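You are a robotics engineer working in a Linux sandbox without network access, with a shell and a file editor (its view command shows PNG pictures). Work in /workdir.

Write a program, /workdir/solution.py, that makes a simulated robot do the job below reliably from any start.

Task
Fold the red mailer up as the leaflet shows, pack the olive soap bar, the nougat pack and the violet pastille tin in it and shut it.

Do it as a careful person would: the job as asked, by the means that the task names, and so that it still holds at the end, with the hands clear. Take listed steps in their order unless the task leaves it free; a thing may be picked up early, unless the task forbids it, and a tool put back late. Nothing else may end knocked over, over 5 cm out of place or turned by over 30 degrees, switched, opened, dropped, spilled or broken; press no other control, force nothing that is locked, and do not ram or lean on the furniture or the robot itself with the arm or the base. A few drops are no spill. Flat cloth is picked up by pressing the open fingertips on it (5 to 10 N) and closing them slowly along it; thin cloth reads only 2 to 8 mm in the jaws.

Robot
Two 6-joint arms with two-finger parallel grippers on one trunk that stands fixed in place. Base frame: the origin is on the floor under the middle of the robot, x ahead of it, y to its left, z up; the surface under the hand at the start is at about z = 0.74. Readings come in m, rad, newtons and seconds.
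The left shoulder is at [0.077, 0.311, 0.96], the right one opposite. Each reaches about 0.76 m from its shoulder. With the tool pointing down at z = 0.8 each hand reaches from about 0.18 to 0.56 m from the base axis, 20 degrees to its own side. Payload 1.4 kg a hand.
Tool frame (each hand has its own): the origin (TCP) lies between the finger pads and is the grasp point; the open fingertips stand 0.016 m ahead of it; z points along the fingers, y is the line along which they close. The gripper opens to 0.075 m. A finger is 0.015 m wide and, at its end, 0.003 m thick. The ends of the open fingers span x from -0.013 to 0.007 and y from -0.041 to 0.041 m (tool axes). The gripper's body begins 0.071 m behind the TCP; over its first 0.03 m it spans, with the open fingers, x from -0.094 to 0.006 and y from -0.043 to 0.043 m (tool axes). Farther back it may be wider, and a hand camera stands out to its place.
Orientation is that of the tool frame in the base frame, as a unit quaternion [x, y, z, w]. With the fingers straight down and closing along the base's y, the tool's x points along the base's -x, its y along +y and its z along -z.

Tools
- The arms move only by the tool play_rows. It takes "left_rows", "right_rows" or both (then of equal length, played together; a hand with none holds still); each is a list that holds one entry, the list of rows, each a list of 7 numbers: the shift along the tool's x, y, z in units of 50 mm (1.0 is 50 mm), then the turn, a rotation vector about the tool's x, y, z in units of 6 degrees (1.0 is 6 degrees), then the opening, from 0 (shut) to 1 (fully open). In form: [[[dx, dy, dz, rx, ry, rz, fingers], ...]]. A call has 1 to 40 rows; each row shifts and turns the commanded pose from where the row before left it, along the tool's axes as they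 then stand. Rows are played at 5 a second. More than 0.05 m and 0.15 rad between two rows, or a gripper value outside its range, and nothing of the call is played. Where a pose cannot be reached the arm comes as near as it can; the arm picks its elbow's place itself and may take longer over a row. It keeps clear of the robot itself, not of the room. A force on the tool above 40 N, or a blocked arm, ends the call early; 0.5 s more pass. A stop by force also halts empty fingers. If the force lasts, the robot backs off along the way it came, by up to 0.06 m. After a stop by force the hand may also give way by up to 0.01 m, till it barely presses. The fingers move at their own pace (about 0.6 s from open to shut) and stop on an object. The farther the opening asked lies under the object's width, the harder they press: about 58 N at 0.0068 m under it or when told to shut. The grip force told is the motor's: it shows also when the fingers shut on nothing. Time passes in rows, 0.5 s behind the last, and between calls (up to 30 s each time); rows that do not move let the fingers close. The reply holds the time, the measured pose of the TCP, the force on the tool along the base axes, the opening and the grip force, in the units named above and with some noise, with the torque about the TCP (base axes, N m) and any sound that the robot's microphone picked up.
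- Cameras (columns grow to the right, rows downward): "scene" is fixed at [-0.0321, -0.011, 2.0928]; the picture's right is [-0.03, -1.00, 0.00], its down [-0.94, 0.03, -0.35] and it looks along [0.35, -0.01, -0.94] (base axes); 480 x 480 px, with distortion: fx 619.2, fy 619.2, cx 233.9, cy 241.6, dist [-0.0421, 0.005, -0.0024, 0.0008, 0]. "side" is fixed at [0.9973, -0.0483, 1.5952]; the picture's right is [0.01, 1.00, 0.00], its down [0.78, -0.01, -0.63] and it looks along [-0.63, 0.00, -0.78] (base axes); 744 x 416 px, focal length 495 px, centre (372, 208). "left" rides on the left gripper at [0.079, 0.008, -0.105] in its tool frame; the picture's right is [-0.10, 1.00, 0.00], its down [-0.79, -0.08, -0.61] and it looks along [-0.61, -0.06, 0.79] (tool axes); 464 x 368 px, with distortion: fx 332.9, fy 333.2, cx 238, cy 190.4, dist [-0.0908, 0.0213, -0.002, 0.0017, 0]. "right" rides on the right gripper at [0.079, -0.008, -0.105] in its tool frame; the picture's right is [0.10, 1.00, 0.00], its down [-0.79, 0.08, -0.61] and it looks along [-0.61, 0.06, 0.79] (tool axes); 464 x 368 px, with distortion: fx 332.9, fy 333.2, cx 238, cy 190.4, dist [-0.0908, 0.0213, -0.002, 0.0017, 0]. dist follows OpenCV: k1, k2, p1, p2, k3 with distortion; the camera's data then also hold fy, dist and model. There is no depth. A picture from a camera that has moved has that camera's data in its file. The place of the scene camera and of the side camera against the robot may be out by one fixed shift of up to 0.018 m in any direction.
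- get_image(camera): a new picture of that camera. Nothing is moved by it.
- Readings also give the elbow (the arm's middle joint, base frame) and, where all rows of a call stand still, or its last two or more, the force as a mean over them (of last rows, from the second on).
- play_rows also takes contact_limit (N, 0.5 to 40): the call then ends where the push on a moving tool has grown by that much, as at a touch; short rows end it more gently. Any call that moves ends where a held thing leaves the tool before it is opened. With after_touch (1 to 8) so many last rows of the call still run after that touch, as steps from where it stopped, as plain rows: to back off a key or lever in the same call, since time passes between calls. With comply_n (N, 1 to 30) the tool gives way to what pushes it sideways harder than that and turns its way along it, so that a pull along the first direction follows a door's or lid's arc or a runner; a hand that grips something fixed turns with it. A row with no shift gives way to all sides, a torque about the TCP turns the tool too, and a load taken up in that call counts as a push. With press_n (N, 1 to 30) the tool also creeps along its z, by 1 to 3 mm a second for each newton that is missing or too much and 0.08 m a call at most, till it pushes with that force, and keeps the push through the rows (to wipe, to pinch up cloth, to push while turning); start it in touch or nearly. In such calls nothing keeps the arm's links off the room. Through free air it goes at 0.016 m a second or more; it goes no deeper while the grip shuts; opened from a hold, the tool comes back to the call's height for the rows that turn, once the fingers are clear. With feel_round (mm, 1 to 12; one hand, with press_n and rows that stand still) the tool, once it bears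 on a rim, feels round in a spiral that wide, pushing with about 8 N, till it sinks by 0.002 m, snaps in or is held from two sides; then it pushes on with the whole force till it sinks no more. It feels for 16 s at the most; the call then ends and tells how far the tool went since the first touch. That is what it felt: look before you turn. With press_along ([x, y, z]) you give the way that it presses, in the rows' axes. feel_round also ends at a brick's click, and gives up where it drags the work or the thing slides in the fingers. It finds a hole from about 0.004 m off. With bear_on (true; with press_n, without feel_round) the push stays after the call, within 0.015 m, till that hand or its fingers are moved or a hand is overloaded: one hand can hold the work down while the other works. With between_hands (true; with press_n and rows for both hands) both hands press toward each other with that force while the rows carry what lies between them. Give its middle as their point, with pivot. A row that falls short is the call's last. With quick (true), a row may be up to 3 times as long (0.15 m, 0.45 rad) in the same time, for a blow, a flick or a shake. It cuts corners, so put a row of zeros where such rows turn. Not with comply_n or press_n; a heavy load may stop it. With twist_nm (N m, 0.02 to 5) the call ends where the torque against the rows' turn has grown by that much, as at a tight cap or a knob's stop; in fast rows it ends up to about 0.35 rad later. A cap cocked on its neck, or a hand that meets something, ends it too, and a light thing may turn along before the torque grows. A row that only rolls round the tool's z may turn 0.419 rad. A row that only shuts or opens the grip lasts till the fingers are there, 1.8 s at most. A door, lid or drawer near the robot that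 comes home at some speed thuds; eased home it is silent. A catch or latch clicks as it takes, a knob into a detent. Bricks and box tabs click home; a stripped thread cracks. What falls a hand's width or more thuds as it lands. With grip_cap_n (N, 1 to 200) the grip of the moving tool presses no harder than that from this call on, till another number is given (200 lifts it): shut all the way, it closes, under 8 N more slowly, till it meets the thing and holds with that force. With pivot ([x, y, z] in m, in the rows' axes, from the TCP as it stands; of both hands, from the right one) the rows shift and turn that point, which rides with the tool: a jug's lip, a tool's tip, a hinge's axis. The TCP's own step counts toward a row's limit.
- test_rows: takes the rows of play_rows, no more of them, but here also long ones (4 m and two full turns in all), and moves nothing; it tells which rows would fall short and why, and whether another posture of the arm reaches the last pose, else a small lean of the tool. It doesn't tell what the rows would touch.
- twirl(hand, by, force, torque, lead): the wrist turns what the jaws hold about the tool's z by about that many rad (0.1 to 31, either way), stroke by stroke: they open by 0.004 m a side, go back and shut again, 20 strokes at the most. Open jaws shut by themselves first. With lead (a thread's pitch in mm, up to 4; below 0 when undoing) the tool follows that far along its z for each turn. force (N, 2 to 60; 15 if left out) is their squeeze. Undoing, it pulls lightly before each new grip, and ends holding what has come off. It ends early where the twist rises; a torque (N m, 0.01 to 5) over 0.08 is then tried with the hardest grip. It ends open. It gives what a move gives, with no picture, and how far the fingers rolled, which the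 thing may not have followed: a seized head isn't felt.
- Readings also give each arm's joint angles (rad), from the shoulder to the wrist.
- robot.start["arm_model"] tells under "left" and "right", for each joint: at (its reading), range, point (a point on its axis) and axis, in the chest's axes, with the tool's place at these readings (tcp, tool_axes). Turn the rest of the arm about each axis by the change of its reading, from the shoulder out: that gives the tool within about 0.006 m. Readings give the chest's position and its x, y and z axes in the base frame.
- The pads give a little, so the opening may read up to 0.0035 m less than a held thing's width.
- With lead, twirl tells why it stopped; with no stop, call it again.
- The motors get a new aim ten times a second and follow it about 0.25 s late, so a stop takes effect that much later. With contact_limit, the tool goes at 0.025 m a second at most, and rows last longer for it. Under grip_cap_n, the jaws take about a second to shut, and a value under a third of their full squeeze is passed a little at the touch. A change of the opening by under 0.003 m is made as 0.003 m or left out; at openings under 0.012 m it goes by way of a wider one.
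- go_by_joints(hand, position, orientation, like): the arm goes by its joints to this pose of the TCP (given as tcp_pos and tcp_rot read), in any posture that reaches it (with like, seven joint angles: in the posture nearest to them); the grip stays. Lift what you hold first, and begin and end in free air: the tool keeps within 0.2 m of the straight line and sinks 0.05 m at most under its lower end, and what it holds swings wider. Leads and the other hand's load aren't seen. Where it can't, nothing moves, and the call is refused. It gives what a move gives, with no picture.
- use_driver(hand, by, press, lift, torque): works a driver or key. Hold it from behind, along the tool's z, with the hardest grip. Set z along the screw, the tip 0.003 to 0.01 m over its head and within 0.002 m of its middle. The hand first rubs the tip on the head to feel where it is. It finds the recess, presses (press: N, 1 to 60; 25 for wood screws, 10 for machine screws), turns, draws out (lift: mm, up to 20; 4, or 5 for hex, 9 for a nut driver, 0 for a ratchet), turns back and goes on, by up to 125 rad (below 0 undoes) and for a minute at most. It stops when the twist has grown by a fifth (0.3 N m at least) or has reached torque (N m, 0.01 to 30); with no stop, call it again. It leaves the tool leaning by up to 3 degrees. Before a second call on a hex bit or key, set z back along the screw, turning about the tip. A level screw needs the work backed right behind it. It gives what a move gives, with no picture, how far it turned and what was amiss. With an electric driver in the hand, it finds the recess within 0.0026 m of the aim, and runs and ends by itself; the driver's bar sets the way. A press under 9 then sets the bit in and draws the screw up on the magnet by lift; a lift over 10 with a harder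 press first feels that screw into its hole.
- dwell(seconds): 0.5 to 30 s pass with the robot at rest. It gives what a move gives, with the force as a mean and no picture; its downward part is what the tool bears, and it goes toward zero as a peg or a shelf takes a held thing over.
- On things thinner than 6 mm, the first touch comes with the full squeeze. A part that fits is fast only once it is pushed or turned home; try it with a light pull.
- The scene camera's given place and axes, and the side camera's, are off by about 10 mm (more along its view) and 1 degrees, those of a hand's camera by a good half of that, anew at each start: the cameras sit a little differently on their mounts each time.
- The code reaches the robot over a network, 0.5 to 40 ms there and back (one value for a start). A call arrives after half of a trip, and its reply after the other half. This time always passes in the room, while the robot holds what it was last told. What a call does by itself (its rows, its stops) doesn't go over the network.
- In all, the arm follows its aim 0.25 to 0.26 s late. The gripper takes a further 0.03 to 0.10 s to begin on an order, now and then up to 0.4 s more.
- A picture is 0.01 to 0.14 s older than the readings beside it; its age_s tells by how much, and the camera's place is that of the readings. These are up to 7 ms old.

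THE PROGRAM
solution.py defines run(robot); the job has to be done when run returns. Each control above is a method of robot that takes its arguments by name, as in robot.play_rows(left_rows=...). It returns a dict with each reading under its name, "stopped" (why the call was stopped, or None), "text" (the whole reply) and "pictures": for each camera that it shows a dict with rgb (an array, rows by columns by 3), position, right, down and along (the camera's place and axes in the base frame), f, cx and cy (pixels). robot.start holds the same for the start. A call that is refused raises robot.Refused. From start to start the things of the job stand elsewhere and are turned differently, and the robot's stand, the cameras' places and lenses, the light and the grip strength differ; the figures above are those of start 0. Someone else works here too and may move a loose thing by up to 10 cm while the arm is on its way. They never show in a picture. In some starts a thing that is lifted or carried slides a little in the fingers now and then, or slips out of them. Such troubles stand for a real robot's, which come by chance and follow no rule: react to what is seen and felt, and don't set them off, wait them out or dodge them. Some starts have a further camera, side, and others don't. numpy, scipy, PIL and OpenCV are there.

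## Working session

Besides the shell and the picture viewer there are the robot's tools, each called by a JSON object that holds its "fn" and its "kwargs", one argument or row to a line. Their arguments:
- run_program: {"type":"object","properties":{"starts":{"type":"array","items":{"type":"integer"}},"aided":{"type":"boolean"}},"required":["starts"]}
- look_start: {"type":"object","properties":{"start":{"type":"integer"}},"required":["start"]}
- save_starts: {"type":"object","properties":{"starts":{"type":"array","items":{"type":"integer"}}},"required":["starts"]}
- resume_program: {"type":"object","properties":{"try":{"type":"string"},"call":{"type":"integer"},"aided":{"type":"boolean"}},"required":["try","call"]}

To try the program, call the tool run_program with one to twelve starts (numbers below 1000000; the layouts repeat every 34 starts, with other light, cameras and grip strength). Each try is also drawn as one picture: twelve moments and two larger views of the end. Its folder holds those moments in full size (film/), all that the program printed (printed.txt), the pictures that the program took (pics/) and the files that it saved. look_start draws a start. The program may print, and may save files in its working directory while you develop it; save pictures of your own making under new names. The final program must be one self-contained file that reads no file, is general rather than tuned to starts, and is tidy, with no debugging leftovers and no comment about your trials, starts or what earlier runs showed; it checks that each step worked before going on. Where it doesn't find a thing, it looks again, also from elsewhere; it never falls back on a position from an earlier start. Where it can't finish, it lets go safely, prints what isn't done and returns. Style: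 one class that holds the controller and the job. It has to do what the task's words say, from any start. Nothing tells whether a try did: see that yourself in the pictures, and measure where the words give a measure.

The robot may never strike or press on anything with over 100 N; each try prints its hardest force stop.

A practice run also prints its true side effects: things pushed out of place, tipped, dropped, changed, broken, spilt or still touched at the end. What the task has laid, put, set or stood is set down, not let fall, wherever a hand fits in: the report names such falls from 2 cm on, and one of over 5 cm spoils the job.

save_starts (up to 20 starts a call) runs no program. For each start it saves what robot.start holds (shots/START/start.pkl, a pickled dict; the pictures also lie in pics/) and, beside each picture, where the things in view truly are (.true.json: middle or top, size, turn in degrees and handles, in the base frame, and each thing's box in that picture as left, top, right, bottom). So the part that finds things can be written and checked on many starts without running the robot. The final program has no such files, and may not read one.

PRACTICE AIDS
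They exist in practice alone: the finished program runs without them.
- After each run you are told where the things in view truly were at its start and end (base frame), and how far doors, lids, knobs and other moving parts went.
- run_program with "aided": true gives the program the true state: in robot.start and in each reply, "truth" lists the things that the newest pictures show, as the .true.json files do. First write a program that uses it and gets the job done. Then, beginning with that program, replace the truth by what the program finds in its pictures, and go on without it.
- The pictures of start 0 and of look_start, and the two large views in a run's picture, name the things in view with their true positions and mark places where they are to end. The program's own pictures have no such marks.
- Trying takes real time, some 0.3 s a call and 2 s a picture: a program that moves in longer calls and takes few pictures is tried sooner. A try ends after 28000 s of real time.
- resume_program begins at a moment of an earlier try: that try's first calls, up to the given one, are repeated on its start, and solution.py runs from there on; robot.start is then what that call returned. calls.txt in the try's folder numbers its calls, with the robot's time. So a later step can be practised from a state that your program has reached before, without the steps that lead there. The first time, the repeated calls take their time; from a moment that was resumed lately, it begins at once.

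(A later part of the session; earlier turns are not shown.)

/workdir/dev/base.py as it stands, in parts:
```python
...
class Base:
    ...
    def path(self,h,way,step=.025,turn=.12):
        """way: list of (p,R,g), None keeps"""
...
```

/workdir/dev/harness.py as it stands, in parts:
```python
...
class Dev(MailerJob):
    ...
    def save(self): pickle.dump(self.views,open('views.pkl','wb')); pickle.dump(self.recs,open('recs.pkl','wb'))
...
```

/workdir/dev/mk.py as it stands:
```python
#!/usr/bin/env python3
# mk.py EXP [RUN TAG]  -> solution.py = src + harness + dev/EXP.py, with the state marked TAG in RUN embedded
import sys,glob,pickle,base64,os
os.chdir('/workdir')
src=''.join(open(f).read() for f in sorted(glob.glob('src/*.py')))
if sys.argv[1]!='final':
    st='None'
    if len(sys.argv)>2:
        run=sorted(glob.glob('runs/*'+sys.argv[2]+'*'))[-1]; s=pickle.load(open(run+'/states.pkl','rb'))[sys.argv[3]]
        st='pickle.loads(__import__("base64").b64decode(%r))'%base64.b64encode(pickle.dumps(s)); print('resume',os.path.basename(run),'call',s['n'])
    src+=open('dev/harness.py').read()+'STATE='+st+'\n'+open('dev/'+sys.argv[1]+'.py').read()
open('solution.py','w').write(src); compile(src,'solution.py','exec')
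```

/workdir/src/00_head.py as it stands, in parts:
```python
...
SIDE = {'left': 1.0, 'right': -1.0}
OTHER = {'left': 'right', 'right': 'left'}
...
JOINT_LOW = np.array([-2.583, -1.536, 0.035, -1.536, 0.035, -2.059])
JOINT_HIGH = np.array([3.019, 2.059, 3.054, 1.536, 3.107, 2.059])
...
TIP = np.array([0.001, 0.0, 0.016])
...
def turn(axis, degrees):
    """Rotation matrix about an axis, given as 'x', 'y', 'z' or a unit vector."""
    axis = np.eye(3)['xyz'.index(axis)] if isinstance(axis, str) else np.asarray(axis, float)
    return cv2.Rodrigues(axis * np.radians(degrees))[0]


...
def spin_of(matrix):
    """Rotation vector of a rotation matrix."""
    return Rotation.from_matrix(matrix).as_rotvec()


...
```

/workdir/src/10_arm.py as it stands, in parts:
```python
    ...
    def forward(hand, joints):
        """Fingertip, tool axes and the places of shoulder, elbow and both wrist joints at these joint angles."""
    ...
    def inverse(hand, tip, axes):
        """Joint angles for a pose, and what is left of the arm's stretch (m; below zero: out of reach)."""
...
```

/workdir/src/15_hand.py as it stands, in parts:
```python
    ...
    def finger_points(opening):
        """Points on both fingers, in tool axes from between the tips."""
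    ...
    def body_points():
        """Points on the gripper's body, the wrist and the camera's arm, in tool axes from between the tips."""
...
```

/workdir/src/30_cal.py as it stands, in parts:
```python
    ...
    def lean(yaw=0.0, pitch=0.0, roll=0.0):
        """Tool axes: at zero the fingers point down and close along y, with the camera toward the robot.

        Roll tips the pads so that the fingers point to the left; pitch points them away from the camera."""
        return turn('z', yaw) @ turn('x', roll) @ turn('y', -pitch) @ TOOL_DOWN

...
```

```bash
cd /workdir
cat > dev/x9.py <<'E'
def experiment(J):
    rng=np.random.default_rng(1); out=[]
    def cloud(h,q):
        p,R,ch=J.forward(h,q); return np.vstack([np.vstack([J.finger_points(.5)[::9],J.body_points()[::2]])@R.T+p,np.linspace(ch[1],ch[2],8),ch[3]])
    def rnd(h):
        while 1:
            s=SIDE[h]; p=np.array([rng.uniform(.25,.55),s*rng.uniform(-.18,.2),rng.uniform(.74,.9)])
            t=rng.uniform(0,2*np.pi); R=turn([np.cos(t),np.sin(t),0],rng.uniform(0,70))@J.lean(s*rng.uniform(-150,70))
            q,st=J.inverse(h,p,R)
            if st>.012 and (q>JOINT_LOW+.15).all() and (q<JOINT_HIGH-.15).all() and cloud(h,q)[:,2].min()>.73: return p,R,q
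    while len(out)<700:
        h='left' if rng.random()<.5 else 'right'; o=OTHER[h]
        A=rnd(o); B=rnd(h); ca,cb=cloud(o,A[2]),cloud(h,B[2]); D=np.linalg.norm(ca[:,None]-cb[None],axis=2)
        if not .03<D.min()<.06: continue
        i,j=np.unravel_index(D.argmin(),D.shape); u=(cb[j]-ca[i])/D.min()
        Q=[J.inverse(h,B[0]+u*d,B[1]) for d in np.linspace(.11,-.03,29)]
        if any(st<.008 or (q<JOINT_LOW+.05).any() or (q>JOINT_HIGH-.05).any() for q,st in Q): continue
        if np.linalg.norm(ca[:,None]-cloud(h,Q[0][0])[None],axis=2).min()<.12: continue
        q0={k:J.inverse(k,*J.sent[k])[0] for k in SIDE}; op={k:float(rng.choice([0,.5,1])) for k in SIDE}
        up=J.inverse(h,B[0]+u*.11+[0,SIDE[h]*.08,0],B[1]); up=up[0] if up[1]>0 else Q[0][0]
        P={o:[q0[o]+(A[2]-q0[o])*min(1,t/5) for t in range(1,41)],h:[q0[h]]*3+[q0[h]+(up-q0[h])*t/7 for t in range(1,8)]+[Q[0][0]]+[q for q,_ in Q]}
        rows={}
        for k in SIDE:
            t0,R0=J.sent[k]; rr=[]
            for q in P[k]:
                t,R,_=J.forward(k,q); rr.append([*(R0.T@(t-R@TIP-t0+R0@TIP)/.05).tolist(),*(np.degrees(spin_of(R0.T@R))/6).tolist(),op[k]]); t0,R0=t,R
            rows[k+'_rows']=[rr]
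        try: txt=J.robot.r.test_rows(**rows)['text']
        except Exception as e: txt='ERR '+str(e)
        out.append((h,P,op,txt))
        if len(out)%50==0: pickle.dump(out,open('probe.pkl','wb'))
    print(out[0][3][:500])
E
python3 dev/mk.py x9 015 cal
```

```text
resume 015_start6 call 31
```

{"fn": "resume_program", "kwargs": {
  "try": "015_start6",
  "call": 31
}}

```text
start 6: the program ran to its end; ended at 104 s after 700 calls; force stops 0; side effects: none; picture: runs/028_start6/film.png
truly, at the start (base frame, m): red mailer middle [0.417, -0.08, 0.741], turned -90.0 degrees; olive soap bar middle [0.566, 0.16, 0.748], turned -23.0 degrees; red mailer inside top [0.421, -0.08, 0.743], turned -90.0 degrees; nougat pack middle [0.536, -0.344, 0.748], turned -64.0 degrees; violet pastille tin middle [0.382, 0.238, 0.748], turned -32.0 degrees; red mailer right front ear middle [0.333, -0.194, 0.741], turned to -0.0 degrees (shut 90.0, open 0.0); red mailer front wall middle [0.332, -0.08, 0.741], turned to 0.0 degrees (shut 90.0, open 0.0); red mailer left front ear middle [0.333, 0.034, 0.741], turned to -0.0 degrees (shut 90.0, open 0.0); red mailer right outer wall middle [0.417, -0.205, 0.741], turned to -0.0 degrees (shut 90.0, open 0.0); red mailer right wall top middle [0.417, -0.24, 0.741], turned to 0.0 degrees (shut 90.0, open 0.0); red mailer left wall top middle [0.417, 0.08, 0.741], turned to 0.0 degrees (shut 90.0, open 0.0); red mailer left inner wall middle [0.417, 0.114, 0.741], turned to 0.0 degrees (shut 90.0, open 0.0); red mailer left outer wall middle [0.417, 0.045, 0.741], turned to -0.0 degrees (shut 90.0, open 0.0); red mailer right inner wall middle [0.417, -0.274, 0.741], turned to 0.0 degrees (shut 90.0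, open 0.0); red mailer right back ear middle [0.501, -0.194, 0.741], turned to 0.0 degrees (shut 90.0, open 0.0); red mailer back wall middle [0.503, -0.08, 0.741], turned to -0.0 degrees (shut 90.0, open 0.0)
truly, at the end (base frame, m): red mailer middle [0.417, -0.08, 0.741], turned -90.0 degrees; olive soap bar middle [0.566, 0.16, 0.748], turned -23.0 degrees; red mailer inside top [0.421, -0.08, 0.743], turned -90.0 degrees; nougat pack middle [0.536, -0.344, 0.748], turned -64.0 degrees; violet pastille tin middle [0.382, 0.238, 0.748], turned -32.0 degrees; small tower leg middle [0.299, -0.414, 0.766], turned -90.0 degrees; small tower leg middle [0.305, -0.483, 0.766], turned 90.0 degrees; tower arch middle [0.368, -0.435, 0.762], turned -90.0 degrees; small tower leg middle [0.299, -0.546, 0.766], turned 0.0 degrees; tower arch middle [0.368, -0.52, 0.762], turned -90.0 degrees; tower arch middle [0.42, -0.435, 0.762], turned -90.0 degrees; small tower leg middle [0.299, -0.603, 0.766], turned -90.0 degrees; tower arch middle [0.42, -0.52, 0.762], turned -90.0 degrees; large tower leg middle [0.497, -0.431, 0.773], turned 180.0 degrees; large tower leg middle [0.487, -0.517, 0.773], turned -90.0 degrees; narrow tower shaft middle [0.34, -0.66, 0.761], turned -90.0 degrees
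truly, parts that move: red mailer right front ear turns from 90 (shut) to 0 (open) degrees: -0 at the start, -0 to -0 on the way, -0 at the end; red mailer front wall turns from 90 (shut) to 0 (open) degrees: 0 at the start, 0 to 0 on the way, 0 at the end; red mailer left front ear turns from 90 (shut) to 0 (open) degrees: -0 at the start, -0 to -0 on the way, -0 at the end; red mailer right outer wall turns from 90 (shut) to 0 (open) degrees: -0 at the start, -0 to -0 on the way, -0 at the end; red mailer right wall top turns from 90 (shut) to 0 (open) degrees: 0 at the start, 0 to 0 on the way, 0 at the end; red mailer left wall top turns from 90 (shut) to 0 (open) degrees: 0 at the start, 0 to 0 on the way, 0 at the end; red mailer left inner wall turns from 90 (shut) to 0 (open) degrees: 0 at the start, 0 to 0 on the way, 0 at the end; red mailer left outer wall turns from 90 (shut) to 0 (open) degrees: -0 at the start, -0 to -0 on the way, -0 at the end
every row is in reach
```

```bash
cd /workdir && python3 - <<'E'
import pickle,re,collections
o=pickle.load(open('runs/028_start6/probe.pkl','rb'))
print(len(o)); print(o[1][3][:600]); print(o[2][3][:600])
c=collections.Counter()
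for h,P,op,t in o:
    m=re.findall(r'row (\d+): ([^;]*);',t)
    c[(m[0][1], int(m[0][0])>11) if m else t[:40]]+=1
print(c)
E
```

```text
700
left hand would fall short: row 39, 40 (row 39: the arm would meet the other arm; short by 0.006 m and 0.0 rad; another posture of the arm reaches the last pose)
left hand would fall short: row 32, 33, 34, 35, 36, 37, 38, 39, 40 (row 32: the arm would meet the other arm; short by 0.005 m and 0.0 rad; another posture of the arm reaches the last pose)
Counter({'every row is in reach': 366, ('the arm would meet the other arm', True): 149, ("the arm would meet the robot's body", False): 134, ('the arm would meet the other arm', False): 25, ('joint 6 at its end (1 is at the shoulder)', False): 21, ('joint 3 at its end (1 is at the shoulder)', False): 2, ("the arm would meet the robot's body", True): 2, ('joint 4, 6 at its end (1 is at the shoulder)', False): 1})
```

```bash
cd /workdir && cat > tmp/col.py <<'E'
import sys,pickle,re,numpy as np
sys.path.insert(0,'/workdir'); from solution import *
np.set_printoptions(precision=3,suppress=True,linewidth=160)
o=pickle.load(open('runs/028_start6/probe.pkl','rb'))
J=MailerJob
def segd(a,b):
    A=np.linspace(a[0],a[1],12);B=np.linspace(b[0],b[1],12); return np.linalg.norm(A[:,None]-B[None],axis=2).min()
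def parts(h,q,op):
    p,R,ch=J.forward(h,q); T=lambda *v:p+R@v
    return {'upper':(ch[0],ch[1]),'fore':(ch[1],ch[2]),'knuck':(ch[2],ch[3]),'wrist':(ch[3],T(-.045,0,-.09)),'body':(T(-.075,0,-.09),T(-.015,0,-.09)),'cam':(T(0,0,-.135),T(.08,0,-.125)),'fing':(T(-.03,0,-.06),T(0,0,0))}
S=[]
for h,P,op,t in o:
    m=re.findall(r'row (\d+): ([^;]*);',t); k=OTHER[h]
    if not m: S.append((0,h,P[h][39],P[k][39],op))
    elif 'other arm' in m[0][1] and int(m[0][0])>12: r=int(m[0][0])-1; S.append((1,h,(P[h][r]+P[h][r-1])/2,P[k][39],op))
pickle.dump(S,open('tmp/colS.pkl','wb'))
rows=[]
for lab,h,q,q2,op in S:
    a,b=parts(h,q,op[h]),parts(OTHER[h],q2,0); d={tuple(sorted((i,j))):9 for i in a for j in b}
    for i in a:
        for j in b: kk=tuple(sorted((i,j))); d[kk]=min(d[kk],segd(a[i],b[j]))
    rows.append((lab,d))
names=list(a); keys=list(d)
D=np.array([[d[k] for k in keys] for _,d in rows]); L=np.array([l for l,_ in rows]); M=np.array([[k.count(n) for n in names] for k in keys])
def f(r):
    c=(D-M@r).min(1); return np.where(L==1,c,np.minimum(c,0))
r=least_squares(f,np.full(len(names),.035),loss='soft_l1',f_scale=.005).x
print(dict(zip(names,r.round(4)))); e=f(r); print(np.percentile(e[L==1],[0,5,25,50,75,95,100]),np.percentile(e[L==0],[0,2,5,10]))
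import collections
am=(D-M@r).argmin(1)
for i,k in enumerate(keys):
    s=(am==i)&(L==1)
    if s.any(): print(k,s.sum(),e[s].mean().round(3),e[s].std().round(3),'free viol',((am==i)&(L==0)&(e<-.005)).sum())
E
python3 tmp/col.py
```

```text
{'upper': np.float64(0.0683), 'fore': np.float64(0.0347), 'knuck': np.float64(0.0678), 'wrist': np.float64(0.0527), 'body': np.float64(0.0296), 'cam': np.float64(0.0041), 'fing': np.float64(0.0161)}
[-0.045 -0.022 -0.008  0.003  0.014  0.039  0.064] [-0.025 -0.013 -0.007 -0.   ]
('knuck', 'upper') 5 0.01 0.028 free viol 0
('fore', 'fore') 1 0.024 0.0 free viol 0
('fore', 'knuck') 3 -0.005 0.014 free viol 1
('fore', 'wrist') 1 -0.009 0.0 free viol 0
('knuck', 'knuck') 84 0.001 0.016 free viol 5
('knuck', 'wrist') 22 0.009 0.02 free viol 4
('body', 'knuck') 15 0.003 0.02 free viol 2
('cam', 'knuck') 8 0.025 0.022 free viol 5
('fing', 'knuck') 2 0.004 0.006 free viol 1
('wrist', 'wrist') 1 0.019 0.0 free viol 0
('body', 'wrist') 2 0.024 0.009 free viol 0
('fing', 'wrist') 5 0.021 0.013 free viol 4
```

```bash
cd /workdir && cat > tmp/col2.py <<'E'
import sys,pickle,re,numpy as np,itertools,collections
sys.path.insert(0,'/workdir'); from solution import *
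np.set_printoptions(precision=3,suppress=True,linewidth=160)
S=pickle.load(open('tmp/colS.pkl','rb')); J=MailerJob
L=np.array([s[0] for s in S])
def pts(h,q):
    p,R,ch=J.forward(h,q); return dict(sh=ch[0],el=ch[1],kn=ch[2],wr=ch[3],tcp=p-R@TIP,fl=p+R@[-.045,0,-.12],bd=p+R@[-.045,0,-.07],ax=p+R@[0,0,-.12]),R
A=[pts(s[1],s[2]) for s in S]; B=[pts(OTHER[s[1]],s[3]) for s in S]
RA=np.array([a[1] for a in A]);RB=np.array([a[1] for a in B])
A={k:np.array([a[0][k] for a in A]) for k in A[0][0]}; B={k:np.array([a[0][k] for a in B]) for k in B[0][0]}
t=np.linspace(0,1,16)[None,:,None]
def sd(a0,a1,b0,b1):
    P=a0[:,None]*(1-t)+a1[:,None]*t; d=(b1-b0)[:,None]; u=np.clip(((P-b0[:,None])*d).sum(2)/((d*d).sum(2)+1e-12),0,1); return np.linalg.norm(P-b0[:,None]-u[...,None]*d,axis=2).min(1)
def test(segs):
    D=np.array([sd(A[i[0]],A[i[1]],B[j[0]],B[j[1]]) for i in segs for j in segs]).T
    M=np.array([[(i==k)+(j==k) for k in segs] for i in segs for j in segs])
    f=lambda r:(lambda c:np.where(L==1,c,np.minimum(c,0)))((D-M@r).min(1))
    b=min((least_squares(f,np.full(len(segs),x),loss='soft_l1',f_scale=.003) for x in(.04,.055,.065)),key=lambda r:r.cost); e=f(b.x)
    print(segs,b.x,round(b.cost*1e3,2),np.percentile(e[L==1],[0,5,25,75,95,100]),e[L==0].min().round(3))
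for f in ('kn','wr'):
  for w in ('kn','wr'):
    for e in ('tcp','fl','bd'):
        test([('sh','el'),('el',f),(w,e)])
test([('sh','el'),('el','kn'),('kn','wr'),('wr','tcp')])
test([('sh','el'),('el','kn'),('kn','kn'),('wr','wr'),('wr','tcp')])
E
python3 tmp/col2.py
```

```text
[('sh', 'el'), ('el', 'kn'), ('kn', 'tcp')] [0.041 0.074 0.036] 12.11 [-0.071 -0.042 -0.007  0.033  0.07   0.089] -0.057
[('sh', 'el'), ('el', 'kn'), ('kn', 'fl')] [0.066 0.04  0.067] 7.71 [-0.043 -0.027 -0.006  0.015  0.061  0.093] -0.024
[('sh', 'el'), ('el', 'kn'), ('kn', 'bd')] [-0.009  0.071  0.054] 10.02 [-0.064 -0.038 -0.006  0.027  0.056  0.096] -0.05
[('sh', 'el'), ('el', 'kn'), ('wr', 'tcp')] [-0.082  0.073  0.039] 11.8 [-0.069 -0.04  -0.005  0.032  0.064  0.09 ] -0.054
[('sh', 'el'), ('el', 'kn'), ('wr', 'fl')] [0.074 0.057 0.067] 7.65 [-0.037 -0.02  -0.007  0.018  0.062  0.092] -0.025
[('sh', 'el'), ('el', 'kn'), ('wr', 'bd')] [-0.006  0.07   0.055] 9.27 [-0.062 -0.036 -0.006  0.021  0.056  0.098] -0.048
[('sh', 'el'), ('el', 'wr'), ('kn', 'tcp')] [0.06  0.071 0.035] 8.93 [-0.063 -0.022 -0.005  0.024  0.054  0.09 ] -0.029
[('sh', 'el'), ('el', 'wr'), ('kn', 'fl')] [0.071 0.038 0.067] 7.78 [-0.048 -0.026 -0.007  0.015  0.061  0.093] -0.025
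[('sh', 'el'), ('el', 'wr'), ('kn', 'bd')] [0.062 0.069 0.05 ] 8.52 [-0.062 -0.023 -0.004  0.019  0.054  0.103] -0.039
[('sh', 'el'), ('el', 'wr'), ('wr', 'tcp')] [0.06  0.071 0.035] 9.22 [-0.063 -0.022 -0.005  0.026  0.056  0.093] -0.029
[('sh', 'el'), ('el', 'wr'), ('wr', 'fl')] [0.062 0.052 0.069] 8.34 [-0.039 -0.019 -0.007  0.024  0.06   0.092] -0.029
[('sh', 'el'), ('el', 'wr'), ('wr', 'bd')] [0.062 0.069 0.051] 8.8 [-0.06  -0.022 -0.005  0.024  0.053  0.102] -0.029
[('sh', 'el'), ('el', 'kn'), ('kn', 'wr'), ('wr', 'tcp')] [0.068 0.042 0.069 0.034] 7.73 [-0.048 -0.025 -0.008  0.019  0.051  0.095] -0.029
[('sh', 'el'), ('el', 'kn'), ('kn', 'kn'), ('wr', 'wr'), ('wr', 'tcp')] [0.072 0.041 0.066 0.072 0.033] 7.53 [-0.037 -0.022 -0.007  0.018  0.054  0.093] -0.025
```

```bash
cd /workdir && cat > tmp/col3.py <<'E'
import sys,pickle,re,numpy as np,collections
sys.path.insert(0,'/workdir'); from solution import *
np.set_printoptions(precision=3,suppress=True,linewidth=160)
o=pickle.load(open('runs/028_start6/probe.pkl','rb')); J=MailerJob
def info(h,q,op):
    p,R,ch=J.forward(h,q); F=J.finger_points(op)[::3]; Bp=J.body_points(); P=np.vstack([F,Bp])@R.T+p
    d=np.linalg.norm(np.maximum(np.abs(P-[0,0,.845])-[.16,.43,.027],0),axis=1); dk=np.linalg.norm(np.maximum(np.abs(np.linspace(ch[2],ch[3],4)-[0,0,.845])-[.16,.43,.027],0),axis=1).min()
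    cam=P[-40:]; fa=np.vstack([np.linspace(ch[1],ch[2],10),np.linspace(ch[0],ch[1],10)]); ds=np.linalg.norm(cam[:,None]-fa[None],axis=2).min()
    return d.min(),dk,ds
bad=[];good=[]
for h,P,op,t in o:
    fails={}
    for k in SIDE:
        m=re.search(k+r' hand would fall short: row ([\d, ]+)\(row (\d+): ([^;]*);',t)
        if m: fails[k]=(int(m[2]),m[3])
    for k in SIDE:
        if k in fails:
            if 'body' in fails[k][1]: r=fails[k][0]-1; bad.append((*info(k,P[k][r],op[k]),r,k==h,*P[k][r]))
        else: good+= [info(k,P[k][r],op[k]) for r in (2,4,6,8,10,39)]
bad=np.array(bad);good=np.array(good)
print(len(bad)); print(bad[::7]); print(np.percentile(bad[:,:3],[0,10,50,90,100],axis=0)); print(np.percentile(good,[0,.5,2,5,50],axis=0))
E
python3 tmp/col3.py
```

```text
139
[[ 0.     0.119  0.111  8.     1.     0.869  0.219  2.444  0.015  1.61   0.314]
 [ 0.     0.119  0.112  9.     1.     0.935  0.096  2.423  0.664  1.529 -1.008]
 [ 0.086  0.23   0.028  7.     1.     0.249 -0.625  2.462  0.929  1.921  0.118]
 [ 0.     0.129  0.067  9.     1.     0.34  -0.67   2.867  0.671  1.628  0.925]
 [ 0.     0.11   0.108  8.     1.     0.482  0.428  2.666 -0.499  1.411  0.626]
 [ 0.     0.096  0.126  4.     0.     1.343  0.402  2.106  0.8    2.561  1.735]
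 [ 0.     0.015  0.064  4.     0.     1.226  0.605  2.242  0.229  2.762 -1.067]
 [ 0.003  0.111  0.097  9.     1.     0.65  -0.14   2.786 -0.029  1.159  1.169]
 [ 0.022  0.131  0.031  9.     1.     0.668 -0.145  2.612  0.581  1.981  0.172]
 [ 0.     0.061  0.096  9.     1.     0.62   0.297  2.663  0.458  1.988 -1.703]
 [ 0.     0.005  0.113  9.     1.     0.992  0.712  2.823 -1.183  1.23  -0.321]
 [ 0.     0.101  0.116  4.     0.     1.136  0.66   1.784  0.508  2.264  0.489]
 [ 0.008  0.04   0.103  9.     1.     0.84   0.557  2.558  0.24   1.806 -1.342]
 [ 0.     0.083  0.11   8.     1.     1.101  0.202  2.572 -0.288  1.588 -0.937]
 [ 0.113  0.248  0.041 14.     1.     0.893 -0.645  2.389  0.993  2.165  0.098]
 [ 0.     0.107  0.107  8.     1.     0.029  0.271  2.779 -0.303  1.145  0.199]
 [ 0.     0.071  0.11   9.     1.     1.169  0.111  2.761 -0.359  1.613 -0.556]
 [ 0.     0.005  0.073  4.     0.     1.175  0.709  2.45  -0.514  2.657 -0.909]
 [ 0.001  0.124  0.103  9.     1.     0.751  0.09   2.459  0.734  1.64   0.697]
 [ 0.057  0.045  0.091  8.     1.     0.866  1.062  2.426 -1.195  2.307 -0.739]]
[[0.    0.    0.01 ]
 [0.    0.019 0.052]
 [0.    0.097 0.106]
 [0.018 0.155 0.12 ]
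 [0.113 0.248 0.126]]
[[0.    0.033 0.053]
 [0.    0.053 0.072]
 [0.015 0.084 0.08 ]
 [0.034 0.128 0.089]
 [0.144 0.277 0.11 ]]
```

```bash
cd /workdir && ls runs/026_start6/film | tail -5; python3 - <<'E'
from PIL import Image
import glob
f=sorted(glob.glob('runs/026_start6/film/*'))
a=Image.open(f[0]);b=Image.open(f[11]); print(f[0],f[11],a.size)
im=Image.new('RGB',(a.size[0]*2,a.size[1])); im.paste(a,(0,0)); im.paste(b,(a.size[0],0)); im.save('tmp/m.png')
E
cat tmp/lay.py | head -30; python3 - <<'E'
import json,glob,collections
c=collections.Counter()
for f in glob.glob('/workdir/shots/*/pics/*.true.json'):
    d=json.load(open(f))
    for t in (d if isinstance(d,list) else d.get('things',[])): c[t['name']]+=1
print([k for k in c if 'mailer' not in k])
E
```

```text
07_130s.png
08_145s.png
09_162s.png
10_181s.png
11_197s.png
runs/026_start6/film/00_57s.png runs/026_start6/film/11_197s.png (640, 400)
import sys,pickle,numpy as np,cv2
sys.path.insert(0,'/workdir')
from solution import *
o=pickle.load(open('/workdir/tmp/top.pkl','rb'))
print(type(o[0]), o[0] if not isinstance(o[0],dict) else list(o[0].keys())[:30]); print(o[0,'scene'])
class R: pass
tiles=[]
for i in range(34):
    r=R(); r.start=pickle.load(open(f'/workdir/shots/{i}/start.pkl','rb')); J=MailerJob(r)
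    v=J.view('scene',r.start['pictures']['scene'])
    xs=np.arange(.95,.1,-.004); ys=np.arange(.5,-.6,-.004)
    im=np.dstack([J.from_above(v,v['rgb'][...,c],xs,ys) for c in (2,1,0)]).astype('u1').copy()
    for x in (.2,.4,.6,.8): cv2.line(im,(0,int((.95-x)/.004)),(8,int((.95-x)/.004)),(0,255,255),1)
    for y in (.3,0,-.3): cv2.line(im,(int((.5-y)/.004),0),(int((.5-y)/.004),8),(0,255,255),1)
    cv2.putText(im,str(i),(10,20),0,.6,(0,255,255),2); tiles.append(im)
tiles+= [tiles[0]*0]*1
cv2.imwrite('/workdir/tmp/m.png',np.vstack([np.hstack(tiles[k*7:k*7+7]) for k in range(5)]))
['olive soap bar', 'nougat pack', 'violet pastille tin', 'small tower leg', 'tower arch', 'large tower leg']
```

View /workdir/tmp/m.png

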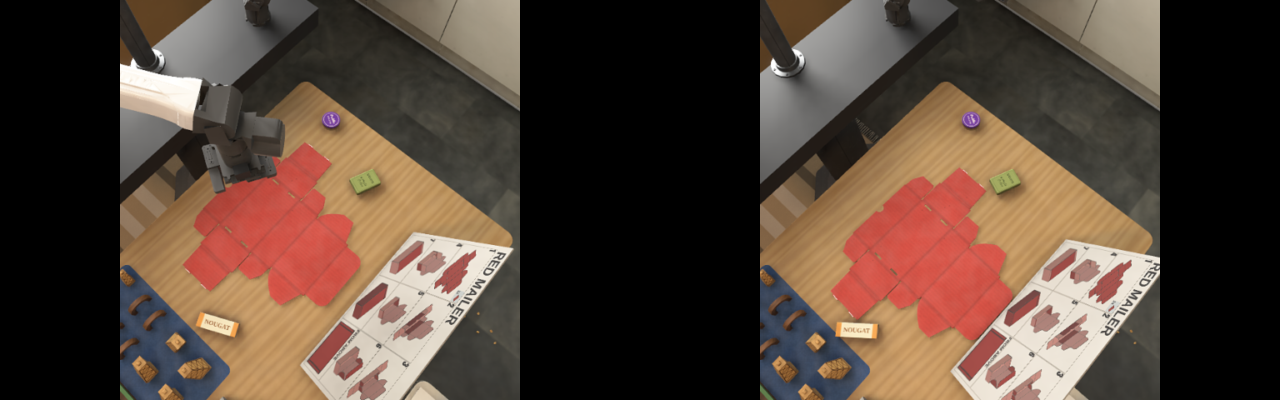

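```bash
cd /workdir; python3 tmp/lay.py >/dev/null
```

```text
(no output)
```

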